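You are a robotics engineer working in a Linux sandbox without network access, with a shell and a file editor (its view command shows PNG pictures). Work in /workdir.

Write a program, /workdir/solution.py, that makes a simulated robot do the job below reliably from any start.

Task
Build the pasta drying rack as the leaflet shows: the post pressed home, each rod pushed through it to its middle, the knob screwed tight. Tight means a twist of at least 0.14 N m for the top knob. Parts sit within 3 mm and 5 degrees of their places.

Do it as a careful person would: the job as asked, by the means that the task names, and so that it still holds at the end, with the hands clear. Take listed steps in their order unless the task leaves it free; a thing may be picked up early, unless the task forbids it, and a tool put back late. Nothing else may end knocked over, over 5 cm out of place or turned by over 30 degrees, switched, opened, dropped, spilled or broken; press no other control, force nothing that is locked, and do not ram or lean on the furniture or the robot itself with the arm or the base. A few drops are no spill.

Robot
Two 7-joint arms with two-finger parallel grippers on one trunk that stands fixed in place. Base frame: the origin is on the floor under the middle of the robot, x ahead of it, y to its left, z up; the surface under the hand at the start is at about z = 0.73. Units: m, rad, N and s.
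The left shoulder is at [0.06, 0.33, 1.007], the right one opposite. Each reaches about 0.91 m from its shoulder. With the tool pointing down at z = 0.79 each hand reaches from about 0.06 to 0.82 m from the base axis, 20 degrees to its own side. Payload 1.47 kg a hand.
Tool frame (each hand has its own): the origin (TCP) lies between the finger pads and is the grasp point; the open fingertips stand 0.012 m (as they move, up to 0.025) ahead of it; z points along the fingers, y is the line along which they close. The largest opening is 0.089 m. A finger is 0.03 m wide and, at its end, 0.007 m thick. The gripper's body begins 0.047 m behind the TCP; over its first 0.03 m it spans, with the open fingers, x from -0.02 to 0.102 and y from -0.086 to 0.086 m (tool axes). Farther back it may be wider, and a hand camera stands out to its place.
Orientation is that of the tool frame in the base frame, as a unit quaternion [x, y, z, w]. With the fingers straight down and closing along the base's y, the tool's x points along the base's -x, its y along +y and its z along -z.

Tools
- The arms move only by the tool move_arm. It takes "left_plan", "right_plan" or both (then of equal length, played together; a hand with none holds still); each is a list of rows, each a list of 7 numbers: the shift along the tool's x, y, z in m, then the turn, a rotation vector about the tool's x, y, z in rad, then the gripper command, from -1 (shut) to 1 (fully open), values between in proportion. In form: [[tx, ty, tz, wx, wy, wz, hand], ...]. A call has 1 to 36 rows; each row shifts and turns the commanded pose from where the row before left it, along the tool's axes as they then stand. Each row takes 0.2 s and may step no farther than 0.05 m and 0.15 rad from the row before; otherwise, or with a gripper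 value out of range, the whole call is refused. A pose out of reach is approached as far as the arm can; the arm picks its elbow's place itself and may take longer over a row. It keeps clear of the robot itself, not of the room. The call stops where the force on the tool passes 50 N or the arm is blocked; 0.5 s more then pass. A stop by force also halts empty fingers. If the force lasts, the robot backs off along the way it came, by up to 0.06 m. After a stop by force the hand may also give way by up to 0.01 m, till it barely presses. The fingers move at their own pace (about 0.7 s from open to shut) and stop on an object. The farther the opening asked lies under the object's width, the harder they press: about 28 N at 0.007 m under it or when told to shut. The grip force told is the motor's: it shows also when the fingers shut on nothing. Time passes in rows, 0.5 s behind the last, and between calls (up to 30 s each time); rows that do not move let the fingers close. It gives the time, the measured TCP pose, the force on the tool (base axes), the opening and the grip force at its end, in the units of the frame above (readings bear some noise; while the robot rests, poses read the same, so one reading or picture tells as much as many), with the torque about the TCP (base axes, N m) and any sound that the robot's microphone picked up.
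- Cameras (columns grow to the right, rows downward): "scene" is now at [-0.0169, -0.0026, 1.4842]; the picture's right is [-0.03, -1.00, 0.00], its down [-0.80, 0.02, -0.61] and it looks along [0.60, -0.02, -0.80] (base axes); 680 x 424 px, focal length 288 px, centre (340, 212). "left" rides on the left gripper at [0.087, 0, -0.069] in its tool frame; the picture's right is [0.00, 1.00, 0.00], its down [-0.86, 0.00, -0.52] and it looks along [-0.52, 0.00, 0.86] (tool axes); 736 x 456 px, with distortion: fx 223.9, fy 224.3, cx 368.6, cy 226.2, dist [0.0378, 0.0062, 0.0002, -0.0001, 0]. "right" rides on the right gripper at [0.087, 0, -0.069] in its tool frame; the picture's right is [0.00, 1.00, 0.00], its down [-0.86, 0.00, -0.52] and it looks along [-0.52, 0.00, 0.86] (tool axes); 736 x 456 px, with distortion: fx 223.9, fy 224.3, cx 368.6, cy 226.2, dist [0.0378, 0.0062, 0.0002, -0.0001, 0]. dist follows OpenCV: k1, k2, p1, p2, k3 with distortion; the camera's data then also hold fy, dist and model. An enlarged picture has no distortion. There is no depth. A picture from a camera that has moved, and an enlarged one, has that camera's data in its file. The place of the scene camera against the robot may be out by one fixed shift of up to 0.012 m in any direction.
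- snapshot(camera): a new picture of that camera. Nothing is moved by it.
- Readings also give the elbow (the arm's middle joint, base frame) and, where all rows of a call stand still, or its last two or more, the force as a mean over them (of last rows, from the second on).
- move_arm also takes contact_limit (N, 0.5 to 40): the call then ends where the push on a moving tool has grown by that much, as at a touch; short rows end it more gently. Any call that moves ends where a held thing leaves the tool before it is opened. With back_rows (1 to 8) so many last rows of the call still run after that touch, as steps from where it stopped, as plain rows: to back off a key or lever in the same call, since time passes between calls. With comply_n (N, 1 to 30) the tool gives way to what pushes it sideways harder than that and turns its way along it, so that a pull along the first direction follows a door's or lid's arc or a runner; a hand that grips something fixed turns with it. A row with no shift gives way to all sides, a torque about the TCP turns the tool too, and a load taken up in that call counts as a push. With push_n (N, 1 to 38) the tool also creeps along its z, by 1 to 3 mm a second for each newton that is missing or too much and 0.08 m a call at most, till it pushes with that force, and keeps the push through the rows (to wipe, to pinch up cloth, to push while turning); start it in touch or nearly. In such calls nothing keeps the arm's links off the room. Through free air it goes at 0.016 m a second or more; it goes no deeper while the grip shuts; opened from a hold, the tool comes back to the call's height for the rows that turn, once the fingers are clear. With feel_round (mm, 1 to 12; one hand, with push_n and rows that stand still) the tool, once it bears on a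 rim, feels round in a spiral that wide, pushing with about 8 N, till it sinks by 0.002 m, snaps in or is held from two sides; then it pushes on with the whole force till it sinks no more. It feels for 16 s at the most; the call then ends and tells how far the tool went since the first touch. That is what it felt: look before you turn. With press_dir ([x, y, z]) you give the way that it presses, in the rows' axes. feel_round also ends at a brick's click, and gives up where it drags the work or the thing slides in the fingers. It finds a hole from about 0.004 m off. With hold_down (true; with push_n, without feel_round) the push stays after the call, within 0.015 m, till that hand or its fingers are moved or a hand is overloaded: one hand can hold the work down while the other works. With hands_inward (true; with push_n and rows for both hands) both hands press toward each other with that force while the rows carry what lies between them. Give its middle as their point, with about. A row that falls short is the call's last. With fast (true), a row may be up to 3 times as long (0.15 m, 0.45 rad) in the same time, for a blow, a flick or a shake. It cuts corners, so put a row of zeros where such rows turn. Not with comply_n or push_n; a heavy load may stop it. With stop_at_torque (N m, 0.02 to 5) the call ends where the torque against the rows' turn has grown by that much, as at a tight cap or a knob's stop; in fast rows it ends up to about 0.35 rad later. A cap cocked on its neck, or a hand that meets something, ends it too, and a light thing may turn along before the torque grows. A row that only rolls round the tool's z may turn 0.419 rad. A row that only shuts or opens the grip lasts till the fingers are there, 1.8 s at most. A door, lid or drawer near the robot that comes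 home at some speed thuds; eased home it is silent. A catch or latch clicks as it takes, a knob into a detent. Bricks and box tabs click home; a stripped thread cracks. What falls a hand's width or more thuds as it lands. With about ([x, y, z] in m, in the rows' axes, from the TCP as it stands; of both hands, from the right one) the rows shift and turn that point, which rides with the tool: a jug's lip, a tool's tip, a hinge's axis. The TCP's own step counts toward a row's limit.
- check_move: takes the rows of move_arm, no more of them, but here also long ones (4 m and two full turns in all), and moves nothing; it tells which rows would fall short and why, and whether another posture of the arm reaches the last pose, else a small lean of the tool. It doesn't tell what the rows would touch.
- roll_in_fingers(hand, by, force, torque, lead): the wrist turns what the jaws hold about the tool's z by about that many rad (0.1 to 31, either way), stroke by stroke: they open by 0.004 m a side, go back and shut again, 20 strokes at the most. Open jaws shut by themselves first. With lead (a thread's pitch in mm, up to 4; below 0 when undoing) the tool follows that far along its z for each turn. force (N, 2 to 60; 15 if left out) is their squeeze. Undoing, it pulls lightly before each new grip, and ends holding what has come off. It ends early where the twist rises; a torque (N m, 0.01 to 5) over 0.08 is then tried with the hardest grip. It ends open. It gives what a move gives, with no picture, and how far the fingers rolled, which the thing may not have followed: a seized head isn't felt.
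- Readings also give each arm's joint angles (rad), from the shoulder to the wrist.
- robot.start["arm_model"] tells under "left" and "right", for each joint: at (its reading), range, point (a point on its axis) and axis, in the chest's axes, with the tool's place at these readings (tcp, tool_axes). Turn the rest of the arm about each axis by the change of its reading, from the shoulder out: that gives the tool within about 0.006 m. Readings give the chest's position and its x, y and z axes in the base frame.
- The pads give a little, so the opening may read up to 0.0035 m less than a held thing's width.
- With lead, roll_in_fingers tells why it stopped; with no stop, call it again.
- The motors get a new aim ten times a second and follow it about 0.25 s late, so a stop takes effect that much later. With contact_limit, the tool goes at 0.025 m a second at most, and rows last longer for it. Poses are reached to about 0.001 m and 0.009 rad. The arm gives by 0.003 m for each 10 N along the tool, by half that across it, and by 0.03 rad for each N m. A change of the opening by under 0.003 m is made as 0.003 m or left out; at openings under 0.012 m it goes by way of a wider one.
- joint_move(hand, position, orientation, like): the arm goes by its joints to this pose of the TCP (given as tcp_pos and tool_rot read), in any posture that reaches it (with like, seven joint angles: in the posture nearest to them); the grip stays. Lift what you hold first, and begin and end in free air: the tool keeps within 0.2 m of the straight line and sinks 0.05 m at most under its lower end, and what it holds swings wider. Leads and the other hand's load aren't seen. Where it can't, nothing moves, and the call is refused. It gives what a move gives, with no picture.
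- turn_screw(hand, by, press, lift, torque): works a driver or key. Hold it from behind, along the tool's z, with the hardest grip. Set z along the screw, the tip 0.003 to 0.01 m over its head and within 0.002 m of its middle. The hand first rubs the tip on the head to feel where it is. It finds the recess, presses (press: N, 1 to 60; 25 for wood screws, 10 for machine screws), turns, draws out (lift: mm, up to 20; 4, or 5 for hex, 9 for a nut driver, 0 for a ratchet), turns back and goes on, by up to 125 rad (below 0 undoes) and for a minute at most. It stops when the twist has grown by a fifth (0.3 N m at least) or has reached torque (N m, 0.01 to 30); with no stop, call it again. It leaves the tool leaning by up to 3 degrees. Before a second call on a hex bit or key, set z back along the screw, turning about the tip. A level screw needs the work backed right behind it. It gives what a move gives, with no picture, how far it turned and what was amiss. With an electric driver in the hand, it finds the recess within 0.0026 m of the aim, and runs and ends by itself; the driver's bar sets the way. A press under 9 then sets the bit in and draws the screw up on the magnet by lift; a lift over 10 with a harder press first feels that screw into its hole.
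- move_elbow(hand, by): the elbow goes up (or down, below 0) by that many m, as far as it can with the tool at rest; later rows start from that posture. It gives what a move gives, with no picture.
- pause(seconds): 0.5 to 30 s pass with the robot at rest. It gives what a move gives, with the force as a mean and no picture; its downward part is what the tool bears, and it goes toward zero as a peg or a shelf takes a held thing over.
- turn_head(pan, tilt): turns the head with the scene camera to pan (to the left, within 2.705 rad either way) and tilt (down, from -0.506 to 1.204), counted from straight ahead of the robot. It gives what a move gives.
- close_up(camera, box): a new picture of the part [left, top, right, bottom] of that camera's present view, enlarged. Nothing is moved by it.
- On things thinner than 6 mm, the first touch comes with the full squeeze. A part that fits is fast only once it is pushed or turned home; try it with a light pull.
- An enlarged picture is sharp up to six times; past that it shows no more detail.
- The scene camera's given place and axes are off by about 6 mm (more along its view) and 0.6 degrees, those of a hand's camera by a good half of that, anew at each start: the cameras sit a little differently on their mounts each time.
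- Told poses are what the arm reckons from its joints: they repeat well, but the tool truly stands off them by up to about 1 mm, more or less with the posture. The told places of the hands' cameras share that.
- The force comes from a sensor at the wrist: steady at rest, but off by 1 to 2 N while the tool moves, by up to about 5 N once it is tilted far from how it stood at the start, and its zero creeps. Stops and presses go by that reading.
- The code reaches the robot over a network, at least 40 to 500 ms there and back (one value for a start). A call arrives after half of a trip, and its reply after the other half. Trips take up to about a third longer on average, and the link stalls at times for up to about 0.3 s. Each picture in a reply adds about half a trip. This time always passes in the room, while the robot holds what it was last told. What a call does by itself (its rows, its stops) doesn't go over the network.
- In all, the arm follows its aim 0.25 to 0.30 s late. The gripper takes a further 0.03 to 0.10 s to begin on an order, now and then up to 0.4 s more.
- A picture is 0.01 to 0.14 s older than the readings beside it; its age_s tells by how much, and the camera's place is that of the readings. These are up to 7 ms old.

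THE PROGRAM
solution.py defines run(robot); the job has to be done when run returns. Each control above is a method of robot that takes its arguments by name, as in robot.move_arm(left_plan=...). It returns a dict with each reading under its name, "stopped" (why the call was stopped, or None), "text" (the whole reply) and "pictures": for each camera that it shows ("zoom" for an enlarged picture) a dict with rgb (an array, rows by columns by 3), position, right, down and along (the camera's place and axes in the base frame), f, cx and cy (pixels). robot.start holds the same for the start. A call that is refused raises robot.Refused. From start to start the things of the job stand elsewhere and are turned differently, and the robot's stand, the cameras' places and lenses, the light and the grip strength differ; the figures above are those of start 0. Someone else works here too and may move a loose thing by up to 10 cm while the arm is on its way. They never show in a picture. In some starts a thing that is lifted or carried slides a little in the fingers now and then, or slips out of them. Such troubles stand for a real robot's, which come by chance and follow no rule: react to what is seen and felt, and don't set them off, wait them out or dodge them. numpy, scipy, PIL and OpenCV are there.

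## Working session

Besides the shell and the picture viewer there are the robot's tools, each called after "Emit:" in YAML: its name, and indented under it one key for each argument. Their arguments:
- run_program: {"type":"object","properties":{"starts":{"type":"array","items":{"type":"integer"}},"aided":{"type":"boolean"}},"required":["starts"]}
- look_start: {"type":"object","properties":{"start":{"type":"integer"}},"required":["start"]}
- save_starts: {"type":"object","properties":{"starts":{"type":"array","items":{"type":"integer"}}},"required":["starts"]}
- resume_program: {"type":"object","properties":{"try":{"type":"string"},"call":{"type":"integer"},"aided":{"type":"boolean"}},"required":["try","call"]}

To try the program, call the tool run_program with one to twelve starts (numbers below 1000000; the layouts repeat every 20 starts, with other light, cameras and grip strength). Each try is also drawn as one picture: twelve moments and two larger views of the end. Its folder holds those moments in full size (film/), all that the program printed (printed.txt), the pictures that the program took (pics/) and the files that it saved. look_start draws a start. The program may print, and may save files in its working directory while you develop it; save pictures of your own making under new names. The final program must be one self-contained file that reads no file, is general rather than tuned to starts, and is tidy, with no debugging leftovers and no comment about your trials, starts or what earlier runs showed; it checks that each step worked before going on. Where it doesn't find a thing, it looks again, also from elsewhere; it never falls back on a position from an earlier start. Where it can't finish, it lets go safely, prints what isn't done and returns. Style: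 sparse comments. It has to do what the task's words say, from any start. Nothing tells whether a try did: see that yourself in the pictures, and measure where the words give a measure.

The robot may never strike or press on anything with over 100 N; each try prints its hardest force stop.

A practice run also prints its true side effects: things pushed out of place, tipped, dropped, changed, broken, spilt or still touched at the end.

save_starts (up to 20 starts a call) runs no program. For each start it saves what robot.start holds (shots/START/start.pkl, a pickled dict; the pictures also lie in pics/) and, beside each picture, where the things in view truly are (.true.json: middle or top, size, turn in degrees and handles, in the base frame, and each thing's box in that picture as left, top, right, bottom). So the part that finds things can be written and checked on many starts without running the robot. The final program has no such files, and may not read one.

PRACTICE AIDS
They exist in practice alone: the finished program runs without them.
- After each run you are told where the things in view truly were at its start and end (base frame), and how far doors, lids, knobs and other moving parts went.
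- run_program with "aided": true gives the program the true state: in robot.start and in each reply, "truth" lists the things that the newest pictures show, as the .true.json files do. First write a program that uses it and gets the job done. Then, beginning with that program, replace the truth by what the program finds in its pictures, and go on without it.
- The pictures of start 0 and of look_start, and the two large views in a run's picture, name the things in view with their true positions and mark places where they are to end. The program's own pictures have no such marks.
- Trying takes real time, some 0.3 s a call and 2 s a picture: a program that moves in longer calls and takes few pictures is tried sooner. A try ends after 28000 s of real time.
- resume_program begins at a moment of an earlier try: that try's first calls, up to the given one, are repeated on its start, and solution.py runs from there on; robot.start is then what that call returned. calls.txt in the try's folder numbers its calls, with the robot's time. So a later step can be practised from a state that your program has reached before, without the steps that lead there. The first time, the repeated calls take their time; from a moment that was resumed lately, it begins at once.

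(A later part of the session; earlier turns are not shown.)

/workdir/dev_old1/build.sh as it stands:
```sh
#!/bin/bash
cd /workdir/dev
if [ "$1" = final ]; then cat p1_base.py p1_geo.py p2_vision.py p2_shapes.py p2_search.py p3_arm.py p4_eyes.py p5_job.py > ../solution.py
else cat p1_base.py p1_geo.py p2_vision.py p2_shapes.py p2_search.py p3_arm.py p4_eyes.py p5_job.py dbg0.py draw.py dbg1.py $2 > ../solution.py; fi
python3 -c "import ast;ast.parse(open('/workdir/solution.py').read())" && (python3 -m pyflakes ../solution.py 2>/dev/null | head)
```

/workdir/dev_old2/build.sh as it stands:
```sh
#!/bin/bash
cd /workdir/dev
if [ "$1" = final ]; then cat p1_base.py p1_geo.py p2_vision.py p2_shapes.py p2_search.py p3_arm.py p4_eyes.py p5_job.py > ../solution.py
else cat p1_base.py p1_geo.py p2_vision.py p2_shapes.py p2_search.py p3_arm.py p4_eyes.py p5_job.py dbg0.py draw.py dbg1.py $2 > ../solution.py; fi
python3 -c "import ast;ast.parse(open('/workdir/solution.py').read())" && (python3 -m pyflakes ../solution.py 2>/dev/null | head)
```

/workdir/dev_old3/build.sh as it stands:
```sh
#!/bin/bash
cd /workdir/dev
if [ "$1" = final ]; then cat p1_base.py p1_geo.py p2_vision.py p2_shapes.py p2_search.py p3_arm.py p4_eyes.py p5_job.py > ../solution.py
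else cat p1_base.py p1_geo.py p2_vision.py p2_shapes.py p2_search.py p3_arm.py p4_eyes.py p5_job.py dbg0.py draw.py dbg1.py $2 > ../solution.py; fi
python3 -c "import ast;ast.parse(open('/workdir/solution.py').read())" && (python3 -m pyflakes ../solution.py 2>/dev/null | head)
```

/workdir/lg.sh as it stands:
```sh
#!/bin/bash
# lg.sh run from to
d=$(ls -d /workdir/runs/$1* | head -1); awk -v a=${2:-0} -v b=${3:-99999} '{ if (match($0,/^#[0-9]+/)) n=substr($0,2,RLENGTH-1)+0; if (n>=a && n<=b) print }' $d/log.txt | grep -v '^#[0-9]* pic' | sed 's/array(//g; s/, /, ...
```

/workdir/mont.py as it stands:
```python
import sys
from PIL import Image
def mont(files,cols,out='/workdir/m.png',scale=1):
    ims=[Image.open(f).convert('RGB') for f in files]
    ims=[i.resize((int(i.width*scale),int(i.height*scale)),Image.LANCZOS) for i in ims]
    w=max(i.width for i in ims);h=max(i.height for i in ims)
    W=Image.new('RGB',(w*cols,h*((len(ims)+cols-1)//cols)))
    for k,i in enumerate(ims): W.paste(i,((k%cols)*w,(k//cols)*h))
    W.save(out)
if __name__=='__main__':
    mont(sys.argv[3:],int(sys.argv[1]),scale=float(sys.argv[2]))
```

```bash
cd /workdir; python3 mont.py 4 0.45 runs/026_start40/d005_bad_calibrate_{0,2,6,10}.jpg runs/026_start58/d005_bad_calibrate_{0,2,6,10}.jpg runs/026_start40/d00[34]*.jpg runs/026_start58/d004*.jpg; ./lg.sh 026_start40 17 32 200; ./lg.sh 026_start58 17 32 200;  ./lg.sh 026_start58 238 250 260
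```

```text
 recognise lower foot hand [ 0.6214 -0.1072 0.736 ] axis [-0.01 0.01 1. ] share 0.97
 examine lower foot ([ 621.62,-107.33, 720.96, -0.93, -0.29, 83.88]),[ 0.6214,-0.1072, 0.736 ]))
#18 check ok 2
#19 t=33.1 R n=4 p=[0.6161,-0.1511,0.8199] F=[0.0,-0.1,0.0] T=[0.01,0.01,0.01] op=0.0889/0.0 q=[2.6,-0.9,-2.1,1.7,-0.9,1.1,-0.6] ey=-0.41 
#21 t=36.9 R n=4 contact_limit=6 p=[0.6163,-0.1523,0.7502] F=[0.4,0.2,0.2] T=[-0.03,0.05,0.0] op=0.0889/0.0 q=[2.7,-1.0,-2.1,1.7,-1.0,1.0,-0.6] ey=-0.41 
#22 t=38.8 R n=1 p=[0.6165,-0.1512,0.7541] F=[-1.38,0.02,4.26] T=[-0.01,0.24,0.0] op=0.0461/27.7 q=[2.7,-1.0,-2.1,1.7,-1.0,1.0,-0.6] ey=-0.41 
 take True [ 616.16 -152.99 748.79 133.42 119.96 0.18]
 d003 take [[0.96],[0.96]]
 held [ 42.99 0.05 32.62 179.89 0.38 0.64]
#23 check ok 7
#24 t=44.9 R n=26 p=[0.5063,-0.0306,0.814] F=[0.5,0.1,-1.6] T=[-0.01,0.14,0.0] op=0.0461/27.3 q=[2.9,-0.7,-2.2,1.9,-0.7,0.9,1.1] ey=-0.34 
 in hand [-4.66 -1.67 0.51 0.32 -0.73 0.25]
 d004 inhand [[0.77]]
#26 t=46.4 R n=2 p=[0.5126,-0.0283,0.7769] F=[-0.1,0.2,-1.7] T=[-0.02,0.05,0.0] op=0.0461/27.8 q=[2.9,-0.8,-2.2,1.9,-0.8,0.9,1.2] ey=-0.34 
#27 t=48.5 R n=7 contact_limit=4 p=[0.5118,-0.029,0.7562] F=[0.2,0.3,-1.7] T=[-0.04,0.11,-0.01] op=0.0461/27.3 q=[2.9,-0.9,-2.2,1.9,-0.9,0.9,1.2] ey=-0.35 
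#28 t=49.8 R n=1 p=[0.5119,-0.0288,0.7562] F=[0.22,0.15,-0.34] T=[-0.02,0.06,0.0] op=0.0889/0.2 q=[2.9,-0.9,-2.2,1.9,-0.9,0.9,1.2] ey=-0.35 
#29 t=50.9 R n=2 p=[0.5116,-0.0288,0.816] F=[0.8,0.0,-0.2] T=[-0.01,0.11,0.0] op=0.0889/0.2 q=[2.8,-0.8,-2.1,1.9,-0.8,1.0,1.2] ey=-0.36 
#30 check ok 5
#31 t=55.6 R n=18 p=[0.3895,-0.4502,1.0507] F=[-0.3,0.1,0.6] T=[0.0,-0.04,-0.01] op=0.0889/0.0 q=[1.2,-1.1,-0.9,2.1,-0.8,1.8,0.4] ey=-0.57 
#32 t=56.9 joint_move R n=0 p=[0.3896,-0.4503,1.0497] F=[0.5,0.1,0.2] T=[-0.03,0.07,-0.02] op=0.0889/0.1 q=[0.8,-0.8,-0.8,2.2,-0.6,1.5,0.2] ey=-0.49 
 recognise lower foot hand [ 0.5749 -0.0865 0.741 ] axis [-0.02 0. 1. ] share 0.97
 examine lower foot ([575.2 ,-86.53,725.97, -0.91, -0.78, 90.9 ]),[ 0.5749,-0.0865, 0.741 ]))
#19 check ok 2
#20 t=32.5 R n=4 p=[0.5721,-0.0412,0.8236] F=[0.1,0.0,-0.3] T=[-0.01,0.0,0.0] op=0.0888/0.0 q=[0.9,0.6,-0.4,1.7,0.3,0.9,1.9] ey=-0.19 
#22 t=36.2 R n=5 contact_limit=6 p=[0.573,-0.0404,0.7532] F=[0.2,0.0,-0.5] T=[-0.01,0.02,-0.01] op=0.0888/0.0 q=[0.9,0.7,-0.4,1.7,0.4,0.8,1.8] ey=-0.17 
#23 t=38.0 R n=1 p=[0.5738,-0.04,0.7542] F=[-0.86,0.03,1.41] T=[-0.1,0.11,-0.11] op=0.046/28.1 q=[0.9,0.7,-0.4,1.7,0.4,0.8,1.8] ey=-0.17 
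 take True [ 573.77 -41.04 752.72 -127.71 125.94 -0.93]
 d003 take [[0.97],[0.96]]
 held [ 46.02 0.01 28.5 -0.28 179.97 0.6 ]
#24 check ok 8
#25 t=43.6 R n=24 p=[0.4642,-0.1202,0.8093] F=[0.0,-0.2,-2.0] T=[0.03,0.07,-0.01] op=0.046/27.5 q=[0.7,0.2,-0.3,2.3,0.1,0.7,0.5] ey=-0.26 
 in hand [ 0.86 -0.87 -0.54 0.06 -0.38 0.02]
 d004 inhand [[0.91]]
#27 t=44.9 R n=2 p=[0.4646,-0.1215,0.7717] F=[0.0,0.1,-2.2] T=[-0.01,0.07,-0.02] op=0.046/27.5 q=[0.8,0.3,-0.3,2.3,0.2,0.5,0.4] ey=-0.24 
#28 t=47.1 R n=7 contact_limit=4 p=[0.4654,-0.1202,0.7547] F=[-0.1,0.0,-1.9] T=[0.01,0.06,-0.01] op=0.046/27.7 q=[0.8,0.4,-0.3,2.3,0.2,0.5,0.4] ey=-0.24 ['stopped in row 7 (right hand): touch']
#29 t=48.4 R n=1 p=[0.465,-0.1212,0.7543] F=[-0.02,-0.11,-0.72] T=[0.01,0.0,-0.01] op=0.0888/0.0 q=[0.8,0.4,-0.3,2.3,0.2,0.5,0.4] ey=-0.24 
#30 t=49.4 R n=2 p=[0.4645,-0.1211,0.814] F=[0.2,-0.3,-0.5] T=[0.04,0.02,0.01] op=0.0888/0.1 q=[0.8,0.2,-0.3,2.3,0.1,0.7,0.5] ey=-0.27 
#31 check ok 4
#32 t=53.4 R n=16 p=[0.3902,-0.4506,1.0498] F=[-0.1,0.3,-0.7] T=[-0.05,-0.02,-0.02] op=0.0888/0.0 q=[0.5,-0.6,-0.7,2.2,-0.4,1.4,-0.0] ey=-0.42 
 recognise lower foot hand [ 0.509 -0.1221 0.7409] axis [0.01 0.02 1. ] share 0.92
 examine lower foot ([ 508.83,-122.42, 725.87, 1.02, 1.9 , 175.26]),[ 0.509 ,-0.1221, 0.7409]))
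#239 check ok 2
#240 t=311.4 R n=4 p=[0.4659,-0.116,0.8226] F=[0.1,-0.1,0.1] T=[0.01,0.0,-0.02] op=0.0888/0.2 q=[0.9,0.2,-0.5,2.2,0.1,0.7,0.5] ey=-0.26 
#242 t=315.1 R n=5 contact_limit=6 p=[0.4643,-0.1179,0.7528] F=[0.1,-0.3,0.1] T=[0.04,0.03,-0.02] op=0.0888/0.1 q=[0.9,0.4,-0.4,2.3,0.3,0.5,0.4] ey=-0.22 
#243 t=316.9 R n=1 p=[0.4646,-0.1173,0.7538] F=[-0.12,1.27,1.45] T=[0.1,0.01,0.0] op=0.046/27.7 q=[0.9,0.4,-0.4,2.3,0.3,0.5,0.3] ey=-0.22 
 take True [ 463.57 -118.69 752.89 179.4 -7.62 -0.24]
 d022 take [[0.89],[0.95]]
 held [ 43.97 1.72 28.1 -0.08 179.75 -0.7 ]
#244 check ok 6
#245 t=319.7 R n=10 p=[0.4668,-0.1212,0.8076] F=[-0.1,-0.1,-1.8] T=[0.01,0.06,-0.02] op=0.046/27.2 q=[0.9,0.2,-0.5,2.3,0.2,0.6,0.4] ey=-0.25 
 in hand [ 0.31 -2.66 -0.79 -1.43 -0.3 -0.04]
 d023 inhand [[0.87]]
#247 t=323.4 R n=2 p=[0.4735,-0.1184,0.7849] F=[0.1,-0.5,-0.6] T=[0.06,0.01,-0.02] op=0.0/19.8 q=[1.0,0.3,-0.5,2.3,0.2,0.6,0.4] ey=-0.23 ['stops so far: 1,the hardest at 82 N','stopped in row 2 (right hand): the force on the tool passed its limit at 82 N (the 
#248 t=323.8 R n=12 contact_limit=4 p=[0.4734,-0.1181,0.7852] F=[-0.3,-0.4,0.3] T=[0.06,-0.06,-0.02] op=0.0/20.2 q=[1.0,0.3,-0.5,2.3,0.2,0.6,0.4] ey=-0.23 ['stops so far: 1,the hardest at 82 N','stopped in row 1 (right hand): the held thing left the tool; the 
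#249 t=325.7 R n=1 p=[0.4733,-0.1182,0.7847] F=[-0.18,-0.31,-0.02] T=[0.06,0.0,-0.02] op=0.0888/0.0 q=[1.0,0.3,-0.5,2.3,0.2,0.6,0.4] ey=-0.23 ['stops so far: 1,the hardest at 82 N']
#250 t=327.6 R n=2 p=[0.472,-0.1169,0.8444] F=[-0.4,-0.2,0.1] T=[0.02,-0.05,-0.02] op=0.0888/0.1 q=[1.0,0.2,-0.5,2.2,0.1,0.7,0.5] ey=-0.26 ['stops so far: 1,the hardest at 82 N']
```

View /workdir/m.png

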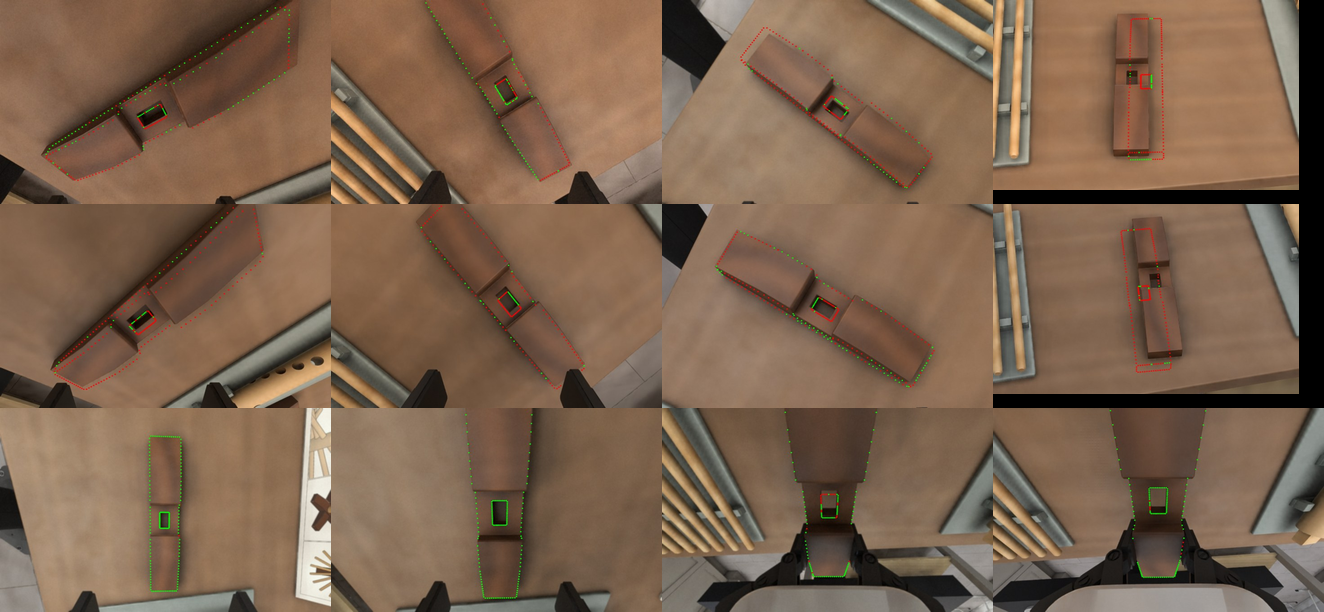

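```bash
cd /workdir; grep -n "== step" runs/026_start56/log.txt; n=$(grep "== step 4" runs/026_start56/log.txt | awk '{print $8}'); ./lg.sh 026_start56 150 205 250 | grep -v "check ok\|route"
```

```text
1:== step 0 lay the lower foot after call 0 cpu 0 wall 0
87:== step 1 fit the cross foot after call 70 cpu 10 wall 117
134:== step 2 stand the post in the feet after call 99 cpu 14 wall 171
188:== step 3 press the post home after call 133 cpu 19 wall 240
201:== step 4 rod 1 after call 139 cpu 19 wall 250
 recognise rod hand [0.6202 0.0232 0.7566] axis [-1. 0.01 -0.01] share 0.93
#153 t=211.7 L n=13 p=[0.5212,0.0338,0.9451] F=[0.9,0.1,0.8] T=[-0.01,0.17,-0.04] op=0.0185/0.0 q=[2.7,-0.1,-2.0,2.2,-0.6,0.6,1.0] ey=0.32 
 recognise rod hand [0.6408 0.0234 0.7556] axis [ 1. 0. -0.02] share 0.96
 examine rod ([640.77, 23.42,755.61, 70.08, 70.12, 68.78]),[0.6408,0.0234,0.7556]))
#156 check left hand would fall short: row 1,2,4 (row 1: joint 1 at its end (1 is at the shoulder); short by 0.01 m and 0.035 rad; another posture of the arm reaches the last pose) 8
#157 check left hand would fall short: row 5,6,8 (row 5: joint 1 at its end (1 is at the shoulder); short by 0.059 m and 0.0 rad; another posture of the arm reaches the last pose) 12
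#158 check left hand would fall short: row 11,12 (row 11: joint 7 at its end (1 is at the shoulder); short by 0.023 m and 0.384 rad; another posture of the arm reaches the last pose) 12
#159 check left hand would fall short: row 7,15,16 (row 7: joint 1 at its end (1 is at the shoulder); short by 0.004 m and 0.122 rad; another posture of the arm reaches the last pose) 16
#160 check left hand would fall short: row 11,12 (row 11: joint 7 at its end (1 is at the shoulder); short by 0.023 m and 0.384 rad; another posture of the arm reaches the last pose) 12
#161 check left hand would fall short: row 15,16 (row 15: joint 7 at its end (1 is at the shoulder); short by 0.027 m and 0.401 rad; another posture of the arm reaches the last pose) 16
#162 check left hand would fall short: row 11,12 (row 11: joint 7 at its end (1 is at the shoulder); short by 0.024 m and 0.384 rad; another posture of the arm reaches the last pose) 12
#163 check left hand would fall short: row 15,16 (row 15: joint 7 at its end (1 is at the shoulder); short by 0.023 m and 0.384 rad; another posture of the arm reaches the last pose) 16
#164 check left hand would fall short: row 11,12 (row 11: joint 7 at its end (1 is at the shoulder); short by 0.033 m and 0.384 rad; another posture of the arm reaches the last pose) 12
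#165 check left hand would fall short: row 15,16 (row 15: joint 7 at its end (1 is at the shoulder); short by 0.034 m and 0.384 rad; another posture of the arm reaches the last pose) 16
#166 check left hand would fall short: row 11,12 (row 11: joint 7 at its end (1 is at the shoulder); short by 0.025 m and 0.384 rad; another posture of the arm reaches the last pose) 12
#167 check left hand would fall short: row 15,16 (row 15: joint 7 at its end (1 is at the shoulder); short by 0.025 m and 0.384 rad; another posture of the arm reaches the last pose) 16
#168 check left hand would fall short: row 11,12 (row 11: joint 7 at its end (1 is at the shoulder); short by 0.04 m and 0.419 rad; another posture of the arm reaches the last pose) 12
#169 check left hand would fall short: row 15,16 (row 15: joint 7 at its end (1 is at the shoulder); short by 0.04 m and 0.419 rad; another posture of the arm reaches the last pose) 16
#171 t=218.5 L n=15 p=[0.3901,0.4499,1.0493] F=[0.4,0.3,0.2] T=[-0.05,0.05,0.0] op=0.0185/0.1 q=[2.2,0.5,-2.7,2.2,0.2,1.4,-0.6] ey=0.24 
#172 t=221.8 joint_move L n=0 p=[0.3901,0.4505,1.0504] F=[0.3,0.3,0.3] T=[-0.04,0.03,0.01] op=0.0185/0.0 q=[0.8,-0.7,-0.8,2.2,-0.5,1.5,0.2] ey=0.48 
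#174 t=226.1 L n=16 p=[0.6355,0.0218,0.8434] F=[-0.2,0.1,0.1] T=[-0.02,-0.05,0.02] op=0.0187/0.0 q=[0.7,1.1,-0.6,0.8,0.6,1.6,0.2] ey=0.17 
#175 t=227.1 L n=2 p=[0.6341,0.0233,0.8401] F=[-0.1,0.4,0.0] T=[-0.05,-0.01,0.03] op=0.0185/0.1 q=[0.7,1.1,-0.6,0.9,0.6,1.6,0.2] ey=0.17 
#177 t=230.6 L n=5 contact_limit=6 p=[0.6193,0.0235,0.7758] F=[0.2,0.6,0.2] T=[-0.09,0.01,0.03] op=0.0185/0.0 q=[0.8,1.1,-0.7,1.1,0.7,1.4,0.2] ey=0.15 
#178 t=232.0 L n=1 p=[0.6193,0.0235,0.7758] F=[0.0,0.56,0.11] T=[-0.08,-0.02,0.03] op=0.0155/0.2 q=[0.8,1.1,-0.7,1.1,0.7,1.4,0.2] ey=0.15 
#179 t=233.0 L n=2 contact_limit=6 p=[0.6179,0.0236,0.7697] F=[0.0,0.4,0.3] T=[-0.06,-0.01,0.02] op=0.0155/0.1 q=[0.8,1.1,-0.6,1.1,0.7,1.3,0.2] ey=0.15 
#180 t=234.0 L n=1 p=[0.6179,0.0235,0.77] F=[-0.12,0.41,0.27] T=[-0.06,-0.06,0.03] op=0.0115/28.0 q=[0.8,1.1,-0.6,1.1,0.7,1.3,0.2] ey=0.15 
 take True [618.27 23.38 770.86 179.06 0.16 -18.29]
 d019 take [[0.96],[0.95]]
 held [ 24.63 0.13 10.77 -77.43 77.4 -63.64]
#181 t=235.1 L n=2 p=[0.6181,0.0237,0.7899] F=[0.2,0.1,-0.2] T=[-0.01,0.04,0.01] op=0.0115/27.8 q=[0.8,1.0,-0.7,1.1,0.6,1.4,0.2] ey=0.15 
#183 t=240.8 L n=25 p=[0.5614,0.0386,0.9277] F=[0.4,0.3,-0.1] T=[-0.06,0.06,-0.01] op=0.0115/27.9 q=[1.4,0.6,-1.1,1.7,0.8,1.2,1.7] ey=0.16 
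#184 t=241.9 pause L n=0 seconds=0.5 p=[0.5614,0.0384,0.9277] F=[0.4,0.26,0.1] T=[-0.06,0.06,-0.01] op=0.0115/28.1 q=[1.4,0.6,-1.1,1.7,0.8,1.2,1.7] ey=0.16 
#184 t=241.9 pause R n=0 seconds=0.5 p=[0.3901,-0.4499,1.0498] F=[-0.25,0.44,0.18] T=[-0.06,-0.02,0.01] op=0.0885/0.1 q=[0.8,-0.7,-0.8,2.2,-0.5,1.5,0.2] ey=-0.48 
#186 t=245.4 R n=14 p=[0.5818,-0.1661,1.1198] F=[-0.4,-0.1,0.5] T=[0.01,-0.06,0.01] op=0.0645/0.0 q=[0.8,0.3,-0.7,1.2,0.2,1.6,1.7] ey=-0.26 
#187 t=248.9 R n=4 contact_limit=6 p=[0.5807,-0.1658,1.0498] F=[-0.5,0.6,0.0] T=[-0.09,-0.08,0.01] op=0.0645/0.0 q=[0.9,0.3,-0.7,1.5,0.2,1.4,1.7] ey=-0.26 
#188 t=250.1 R n=3 contact_limit=8 p=[0.5807,-0.1659,1.0498] F=[-0.39,0.47,0.17] T=[-0.07,-0.06,0.01] op=0.0645/0.1 q=[0.9,0.3,-0.7,1.5,0.2,1.4,1.7] ey=-0.26 
 trim [ 0.07 0.17 -0.7 -0.16 -0.01 0.01]
#189 t=251.9 R n=1 p=[0.5802,-0.1659,1.0496] F=[-1.27,0.38,0.19] T=[-0.06,-0.1,0.01] op=0.0355/27.9 q=[0.9,0.3,-0.7,1.5,0.2,1.4,1.7] ey=-0.26 
#190 t=253.1 R n=3 p=[0.5805,-0.1659,1.0496] F=[-3.1,0.0,3.0] T=[-0.07,-0.04,0.0] op=0.0355/27.6 q=[0.9,0.3,-0.7,1.5,0.2,1.4,1.7] ey=-0.26 
 find rack [ 579.84 -167.01 730.6 0.41 0.43 174.87]
 d020 rack [[0.82,0.94,0.93]]
#192 t=256.4 L n=7 contact_limit=5 p=[0.5655,0.0042,0.8959] F=[0.69,0.2,-0.03] T=[-0.02,0.11,-0.02] op=0.0115/28.5 q=[1.3,0.7,-1.0,1.7,0.9,1.1,1.7] ey=0.14 
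 sight: held moved [ 0.3 0.01 0.82 -0.12 0.16 0.02] rack [ 580.36 -170.01 730.62 0.24 0.43 174.73]
 d021 sight [[0.91,0.67,0.84,0.9],[0.91,0.0,0.83,0.9],[0.82,0.95,0.92,0.49]]
#196 t=259.2 L n=5 contact_limit=5 p=[0.568,-0.0161,0.8963] F=[0.77,0.06,0.09] T=[-0.03,0.11,-0.02] op=0.0115/28.1 q=[1.3,0.7,-1.0,1.6,0.9,1.1,1.7] ey=0.14 
 sight: held moved [ -0.16 0.07 -29.96 -0.17 -0.12 -0.02] rack [ 580.53 -170.25 730.45 0.14 0.29 174.76]
 d022 sight [[0.93,0.85,0.73,0.89],[0.93,0.0,0.77,0.91],[0.84,0.92,0.95,0.58]]
#200 t=262.6 L n=5 contact_limit=8 p=[0.5654,0.0085,0.8968] F=[0.63,0.35,0.13] T=[-0.03,0.09,-0.02] op=0.0115/28.0 q=[1.3,0.7,-1.1,1.7,0.9,1.1,1.7] ey=0.14 
#201 t=263.8 L n=3 contact_limit=8 p=[0.5654,0.0085,0.8967] F=[0.65,0.25,0.12] T=[-0.06,0.1,-0.02] op=0.0115/28.2 q=[1.3,0.7,-1.1,1.7,0.9,1.1,1.7] ey=0.14 
#202 t=265.0 L n=3 contact_limit=8 p=[0.5664,0.0095,0.898] F=[0.6,0.14,0.17] T=[-0.02,0.1,-0.02] op=0.0115/27.9 q=[1.3,0.7,-1.1,1.7,0.9,1.1,1.7] ey=0.14 
 trim [ 0.58 0.55 -0.43 -0.11 -0.07 0.03]
#203 t=270.3 L n=23 contact_limit=3 p=[0.5699,-0.0395,0.8976] F=[0.49,0.29,0.3] T=[-0.05,0.07,0.0] op=0.0115/28.0 q=[1.3,0.8,-1.0,1.5,0.9,1.2,1.8] ey=0.13 
#204 t=271.3 L n=1 p=[0.5697,-0.0395,0.8977] F=[0.52,0.31,0.43] T=[-0.05,0.1,-0.01] op=0.0275/0.1 q=[1.3,0.8,-1.0,1.5,0.9,1.2,1.8] ey=0.13 
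#205 t=274.6 L n=13 p=[0.5382,0.1455,0.9617] F=[0.7,0.2,0.4] T=[-0.02,0.12,-0.03] op=0.0275/0.0 q=[1.7,0.4,-1.5,2.0,0.7,1.1,1.9] ey=0.20 
```

```bash
cd /workdir; grep "== step 1[5-6]" runs/026_start52/log.txt; grep -B22 -A3 "left the tool" runs/026_start52/log.txt | grep -v " pic" | sed 's/array(//g; s/, /,/g; s/  */ /g' | cut -c1-250 | head -40
```

```text
== step 15 screw the knob tight after call 599 cpu 62 wall 1846
 recognise knob far [0.3588 0.1244 0.7503] axis [-0.27 -0.23 0.93] share 0.56
 d078
 route right len 0.18 top 1.03 room 0.109
#605 check ok 1
#606 t=1029.9 R n=6 p=[0.45,-0.3768,0.878] F=[0.4,0.1,0.0] T=[-0.04,0.03,0.0] op=0.0493/0.1 q=[1.2,-0.2,-1.3,2.4,-0.2,1.0,0.2] ey=-0.39 
 recognise knob hand [ 0.4747 -0.3787 0.7528] axis [0. 0. 1.] share 0.90
 d079
 examine knob ([ 474.73,-378.76, 737.81, -0.17, 0.06, -0. ]),[ 0.4747,-0.3787, 0.7528]))
 route right len 0.04 top 0.87 room 0.112
#609 check ok 2
#610 t=1032.5 R n=3 p=[0.4744,-0.3792,0.8373] F=[0.3,-0.1,0.0] T=[-0.01,0.02,-0.02] op=0.0493/0.1 q=[1.2,0.2,-1.3,2.4,0.2,0.7,-0.2] ey=-0.29 
#612 t=1036.4 R n=5 contact_limit=6 p=[0.4742,-0.3785,0.7676] F=[0.4,-0.4,0.0] T=[0.04,0.03,-0.01] op=0.0493/0.1 q=[0.9,0.4,-0.9,2.4,0.6,0.6,-0.4] ey=-0.25 
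#613 t=1037.8 R n=1 p=[0.4741,-0.3786,0.7678] F=[0.41,-0.42,0.16] T=[0.02,0.01,-0.01] op=0.0328/27.1 q=[0.9,0.4,-0.9,2.4,0.6,0.6,-0.4] ey=-0.25 
 take True [ 474.81 -378.72 767.72 179.68 -10.55 0.04]
 d080 take [[0.9],[0.93]]
 held [ 0.85 0.19 30.07 179.25 -10.96 -0.32]
 route right len 0.66 top 1.13 room 0.033
#614 check ok 6
#615 t=1042.6 R n=30 p=[0.4893,-0.3185,1.1247] F=[0.4,-0.4,0.3] T=[0.02,0.04,-0.01] op=0.0/15.9 q=[1.1,-0.3,-0.9,1.7,-0.2,1.6,0.4] ey=-0.39 ['heard: thud,thud','stopped in row 18 (right hand): the held thing left the tool; the commanded pose is now t
 TROUBLE in travel the right hand fell short by 0.252 m (stopped in row 18 (right hand): the held thing left the tool; the commanded pose is now the measured one)
#616 t=1043.8 pause L n=0 seconds=0.5 p=[0.3896,0.45,1.0504] F=[0.68,-0.17,-0.25] T=[0.02,0.11,0.02] op=0.0103/0.1 q=[0.8,-0.7,-0.8,2.2,-0.5,1.5,0.2] ey=0.48 
#616 t=1043.8 pause R n=0 seconds=0.5 p=[0.4893,-0.3185,1.1247] F=[0.41,-0.16,0.18] T=[-0.01,0.05,-0.01] op=0.0/15.8 q=[1.1,-0.3,-0.9,1.7,-0.2,1.6,0.4] ey=-0.39 
#617 t=1045.0 pause L n=0 seconds=0.5 p=[0.3896,0.45,1.0504] F=[0.7,-0.14,-0.24] T=[0.02,0.11,0.02] op=0.0103/0.1 q=[0.8,-0.7,-0.8,2.2,-0.5,1.5,0.2] ey=0.48 
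```

```bash
cd /workdir; ls; ls dev; wc -l dev/p*.py; cat dev/build.sh
```

```text
dev
dev_old1
dev_old2
dev_old3
dev_old4
lg.sh
m.png
mont.py
pics
runs
shots
solution.py
start0
build.sh
col.py
dbg0.py
dbg1.py
draw.py
ds.py
ed.py
g1.py
g2.py
g3.py
g4.py
kin.py
lib0.py
newslide.py
p1_base.py
p1_geo.py
p2_search.py
p2_shapes.py
p2_vision.py
p3_arm.py
p4_eyes.py
p5_bench.py
p6_job.py
qs.py
slips.py
sol021.py
t1.py
t2.py
t3.py
t4.py
t5.py
t6.py
t7.py
t8.py
t9.py
x1.py
x2.py
x3.py
x4.py
x5.py
   95 dev/p1_base.py
   14 dev/p1_geo.py
  177 dev/p2_search.py
  147 dev/p2_shapes.py
  208 dev/p2_vision.py
  152 dev/p3_arm.py
   43 dev/p4_eyes.py
  329 dev/p5_bench.py
  520 dev/p6_job.py
 1685 total
#!/bin/bash
cd /workdir/dev
P="p1_base.py p1_geo.py p2_vision.py p2_shapes.py p2_search.py p3_arm.py p4_eyes.py p5_bench.py p6_job.py"
if [ "$1" = final ]; then cat $P > ../solution.py
else cat $P dbg0.py draw.py dbg1.py $2 > ../solution.py; fi
python3 -c "import ast;ast.parse(open('/workdir/solution.py').read())" && (python3 -m pyflakes ../solution.py 2>/dev/null | head)
```

```bash
cd /workdir; cat dev/p1_base.py dev/p1_geo.py dev/p2_vision.py
```

```text
"""Builds the pasta drying rack: feet, post, nine rods, knob."""
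from contextlib import suppress
from itertools import product

import cv2
import numpy as np
from numpy.linalg import inv, norm
from scipy.spatial.distance import cdist
from scipy.spatial.transform import Rotation

PI = np.pi
EX, EY, EZ = np.eye(3)
MM = 0.001
DEG = PI / 180
FULL_OPENING = 0.089


class Trouble(Exception):
    """A step didn't work out."""


class OutOfReach(Trouble):
    """No way was found to any of the poses asked for."""


def unit(v):
    v = np.asarray(v, float)
    return v / np.maximum(norm(v, axis=-1, keepdims=True), 1e-12)


def rot(w):
    return Rotation.from_rotvec(np.asarray(w, float)).as_matrix()


def rotvec(R):
    return Rotation.from_matrix(R).as_rotvec()


def pose(p=(0, 0, 0), R=None):
    T = np.eye(4)
    T[:3, 3] = p
    if R is not None:
        T[:3, :3] = R
    return T


def spin(w):
    return pose(R=rot(w))


def carry(T, X):
    return np.asarray(X, float) @ T[:3, :3].T + T[:3, 3]


def wrap(a, period=2 * PI):
    return (a + period / 2) % period - period / 2


def heading(v):
    return np.arctan2(v[1], v[0])


def toward(a):
    return np.stack([np.cos(a), np.sin(a), 0 * np.asarray(a)], -1)


def down(azimuth, lean=0.0):
    """Fingers down with the camera toward azimuth; lean tips the wrist to the camera's side."""
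    return rot(EZ * azimuth) @ rot(EY * lean) @ np.diag([1.0, -1.0, -1.0])


def between(a, b):
    """The least rotation vector that takes direction a to b."""
    axis = np.cross(a, b)
    return unit(axis) * np.arctan2(norm(axis), np.dot(a, b))


def levelled(T):
    return pose(T[:3, 3], rot(between(T[:3, 2], EZ)) @ T[:3, :3])


def backed(T, distance):
    """The tool pose T, drawn back along the fingers."""
    return T @ pose(-EZ * distance)


def raised(T, height):
    return pose(EZ * height) @ T


def camera_pose(pic):
    axes = np.column_stack([pic["right"], pic["down"], pic["along"]])
    return pose(pic["position"], Rotation.from_matrix(axes).as_matrix())


# The kit's dimensions; FOOT, NOTCH, MORTISE and TENON are half-widths, then the height.
FOOT = (0.12, 0.023, 0.03)
FOOT_END, FOOT_FLAT, NOTCH, BEVEL = 0.018, 0.06, 0.0237, 0.002
MORTISE = (0.0126, 0.0076)
TENON, TENON_BEVEL = (0.012, 0.007, 0.0268), 0.0025
POST_RADIUS, POST_HEIGHT, STUD_HEIGHT = 0.018, 0.3, 0.013
HOLE_RADIUS = 0.0063
HOLES = [(0.1225 + 0.01954 * k, (100 + 20 * k) * DEG) for k in range(9)]
PLAIN_HOLES = HOLES[:7] + HOLES[8:]
ROD_RADIUS, ROD_HALF = 0.006, 0.15
KNOB_RADIUS, KNOB_HEIGHT = 0.017, 0.03
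KNOB_PITCH = 1.0  # mm a turn


class Frame:
    """A pose to be estimated, with how far it may lie from its first guess (own axes)."""

    def __init__(self, T, shift=0.0, turn=0.0):
        self.T, self.prior = T.copy(), T.copy()
        self.slack = np.r_[np.broadcast_to(shift, 3), np.broadcast_to(turn, 3)].astype(float)

    def restart(self, shift=0.0, turn=0.0):
        """Takes the present estimate as the first guess."""
        self.__init__(self.T, shift, turn)
        return self


def chain(frames):
    T = np.eye(4)
    for frame in frames:
        T = T @ frame.T
    return T


def colours(rgb):
    log = np.log(cv2.GaussianBlur(rgb.astype(np.float32), (0, 0), 0.8) + 4)
    red, yellow = log[..., 0] - log[..., 1], log[..., 1] - log[..., 2]
    return np.dstack([log.mean(2), red - yellow, red + yellow])


def table_colour(rgb):
    """Brightness, hue and saturation of the bare table, the largest wooden area in view."""
    c = colours(rgb).reshape(-1, 3)
    c = c[c[:, 0] > 3.8]
    return np.median(c[c[:, 2] > np.percentile(c[:, 2], 93) - 0.15], axis=0)


def ramp(x, a, b):
    return np.clip((x - a) / (b - a), 0, 1)


def sample(image, uv):
    uv = uv.astype(np.float32)
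    flat = uv.reshape(-1, uv.shape[-2], 2)
    out = cv2.remap(image, flat[..., 0], flat[..., 1], cv2.INTER_LINEAR, borderMode=cv2.BORDER_REPLICATE)
    return out.reshape(uv.shape[:-1] + image.shape[2:])


class View:
    """An undistorted picture, the frames that place its camera, what is wood in it and what blocks the sight."""

    def __init__(self, pic, frames, table, clutter=()):
        self.frames, self.clutter = frames, list(clutter)
        self.f, self.centre = pic["f"], np.array([pic["cx"], pic["cy"]])
        self.size = np.array(pic["rgb"].shape[1::-1])
        self.rgb = cv2.GaussianBlur(pic["rgb"].astype(np.float32), (0, 0), 0.7)
        bright, hue, sat = np.moveaxis(colours(pic["rgb"]) - table.astype(np.float32), 2, 0)
        wood = ramp(sat, -0.26, -0.16)
        dark = ramp(hue + 0.12 * np.clip(sat - 0.05, 0, 0.4) + 0.04 * np.clip(-bright - 0.3, 0, 0.7), 0.025, 0.06)
        self.maps = {"dark": wood * dark, "pale": wood * ramp(-hue, 0.035, 0.07), "wood": wood, "bright": bright}

    def project(self, X):
        c = carry(inv(chain(self.frames)), X)
        depth = np.maximum(c[..., 2], 1e-3)
        return self.centre + self.f * c[..., :2] / depth[..., None], depth

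    def shows(self, uv, border=2):
        return np.all((uv > border) & (uv < self.size - 1 - border), axis=-1)


class Body:
    def __init__(self, shape, *frames):
        self.shape, self.frames = shape, frames

    @property
    def T(self):
        return chain(self.frames)


def hidden(X, eye, bodies):
    """Which of the points X can't be seen from eye."""
    ray = eye - X
    length = norm(ray, axis=1, keepdims=True)
    out = np.zeros(len(X), bool)
    for body in bodies:
        back = inv(body.T)
        start, way = carry(back, X), (ray / length) @ back[:3, :3].T
        low, high = body.shape.box
        with np.errstate(divide="ignore", invalid="ignore"):
            t = np.stack([(low - start) / way, (high - start) / way])
        near = np.maximum(np.nanmax(t.min(0), axis=1), 1.5 * MM)
        far = np.minimum(np.nanmin(t.max(0), axis=1), length[:, 0] - 0.02)
        k = np.flatnonzero((far > near) & ~out)
        t = near[k, None] + (far - near)[k, None] * np.linspace(0.02, 0.98, 20)
        out[k] = body.shape.inside(start[k, None] + t[..., None] * way[k, None]).any(1)
    return out


def in_line(X, eye, bodies):
    """Which of the points X have one of the bodies before or behind them."""
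    return hidden(X + 0.4 * unit(X - eye), eye, bodies)


def find_edges(view, body, blockers, reach, rough):
    """Looks across the body's expected edges, within reach (m), for the real ones."""
    T, eye = body.T, chain(view.frames)[:3, 3]
    P, along, outward, outline = body.shape.edges(carry(inv(T), eye))
    X = carry(T, P)
    uv, depth = view.project(X)
    keep = view.shows(uv, 4) & (depth > 0.03) & (outline | (not rough))
    keep[keep] = ~hidden(X[keep], eye, blockers)
    if rough:
        alike = [other for other in blockers if other is not body and other.shape.wood == body.shape.wood]
        keep[keep] = ~in_line(X[keep], eye, alike)
    tangent = view.project(X + along @ T[:3, :3].T * 1e-4)[0] - uv
    keep &= norm(tangent, axis=1) > 0.1e-4 * view.f / depth
    if keep.sum() < 3:
        return None
    P, X, uv, depth, tangent = P[keep], X[keep], uv[keep], depth[keep], unit(tangent[keep])
    normal = tangent[:, ::-1] * [1, -1]
    side = view.project(X + outward[keep] @ T[:3, :3].T * 1e-4)[0] - uv
    normal *= np.where(np.sum(side * normal, 1) < 0, -1, 1)[:, None]
    scale = view.f / depth
    span = np.maximum(reach * scale, 2.5)
    stride = np.maximum(span / 12, 0.5)
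    across = np.arange(-18, 19) * stride[:, None]
    breadth = np.clip(0.5 * MM * scale, 0.7, 2.0)[:, None, None] * np.linspace(-1.5, 1.5, 5)[:, None]
    spots = (uv[:, None, None] + breadth[..., None] * tangent[:, None, None]
             + across[:, None, :, None] * normal[:, None, None])
    if rough:
        line = sample(view.maps[body.shape.wood], spots).mean(1)
        total = np.cumsum(line, axis=1)
        mean = (total[:, 4:] - total[:, :-4]) / 4
        score = np.pad(mean[:, :-5] - mean[:, 5:], ((0, 0), (5, 4)))
        least = 0.3
    else:
        line = sample(view.rgb, spots).mean(1)
        change = np.pad(line[:, 2:] - line[:, :-2], ((0, 0), (1, 1), (0, 0))) / (2 * stride[:, None, None])
        tone = unit(line + 4)
        shade = np.sum(change * tone, 2)
        tint = norm(change - shade[..., None] * tone, axis=2)
        score = np.hypot(shade, 3 * tint) / (norm(line.mean(1), axis=1, keepdims=True) + 20)
        least = 0.012
    peak = (score >= np.roll(score, 1, 1)) & (score > np.roll(score, -1, 1))
    peak &= (np.abs(across) <= span[:, None]) & view.shows(spots[:, 2])
    best = np.argmax(score * peak * np.exp(-0.7 * (across / span[:, None]) ** 2), axis=1).clip(1, 35)
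    k = np.arange(len(best))
    a, b, c = score[k, best - 1], score[k, best], score[k, best + 1]
    offset = across[k, best] + stride * np.clip(0.5 * (a - c) / np.minimum(a - 2 * b + c, -1e-9), -1, 1)
    weight = peak[k, best] * ramp(b, least, 2.5 * least) * ramp(sample(view.maps["wood"], spots[:, 2]).max(1), 0.1, 0.4)
    return {"P": P, "uv": uv + offset[:, None] * normal, "normal": normal, "weight": weight, "scale": scale}


def residuals(view, body, edges):
    X = carry(body.T, edges["P"])
    uv, depth = view.project(X)
    return np.sum((uv - edges["uv"]) * edges["normal"], axis=1), X, uv, depth


def improve(found, free, noise):
    """One robust Gauss-Newton step on all free frames."""
    slot = {id(frame): 6 * i for i, frame in enumerate(free)}
    slack = np.maximum(np.concatenate([frame.slack for frame in free]), 1e-6)
    drift = [inv(frame.prior) @ frame.T for frame in free]
    H = np.diag(slack ** -2)
    g = np.concatenate([np.r_[D[:3, 3], rotvec(D[:3, :3])] for D in drift]) / slack ** 2
    for view, body, edges in found:
        r, X, uv, depth = residuals(view, body, edges)
        n = edges["normal"]
        pull = np.column_stack([n * view.f, -np.sum(n * (uv - view.centre), 1)]) / depth[:, None]
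        pull = pull @ chain(view.frames)[:3, :3].T
        J = np.zeros((len(r), len(g)))
        for frames, sign in ((body.frames, 1), (view.frames, -1)):
            T = np.eye(4)
            for frame in frames:
                T = T @ frame.T
                if id(frame) in slot:
                    twist = np.hstack([pull @ T[:3, :3], np.cross(X - T[:3, 3], pull) @ T[:3, :3]])
                    J[:, slot[id(frame)]:slot[id(frame)] + 6] += sign * twist
        sigma = np.hypot(0.5, noise * edges["scale"])
        w = edges["weight"] / (1 + (r / sigma / 1.5) ** 2) ** 2 / (2 * sigma) ** 2
        H += J.T @ (J * w[:, None])
        g += J.T @ (w * r)
    step = -slack * np.linalg.solve(H * np.outer(slack, slack), g * slack)
    for frame in free:
        s = step[slot[id(frame)]:][:6]
        frame.T = frame.T @ pose(s[:3], rot(s[3:]))


def fit(scenes, reach=8 * MM):
    """Fits bodies to pictures, from within reach (m) of their poses; scenes holds (view, bodies)."""
    frames = [f for view, bodies in scenes for part in [view, *bodies] for f in part.frames]
    free = list({id(f): f for f in frames if f.slack.any()}.values())
    stages = [(r, True) for r in reach * 0.6 ** np.r_[0, np.arange(8)] if r > 2 * MM]
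    stages += [(r * MM, False) for r in (1.6, 1.2, 0.9, 0.7)]
    for span, rough in stages:
        found = [(view, body, find_edges(view, body, bodies + view.clutter, span, rough))
                 for view, bodies in scenes for body in bodies]
        found = [item for item in found if item[2]]
        for noise in (0.6, 0.35, 0.2):
            improve(found, free, noise * span)


def match(view, body, others=()):
    """The share of the body's expected edges that the view shows in their places."""
    edges = find_edges(view, body, [body, *others, *view.clutter], 0.7 * MM, False)
    if not edges:
        return 0.0
    met = np.abs(residuals(view, body, edges)[0]) < np.hypot(1.0, 0.5 * MM * edges["scale"])
    return np.sum(met & (edges["weight"] > 0.3)) / (len(met) + 6)
```

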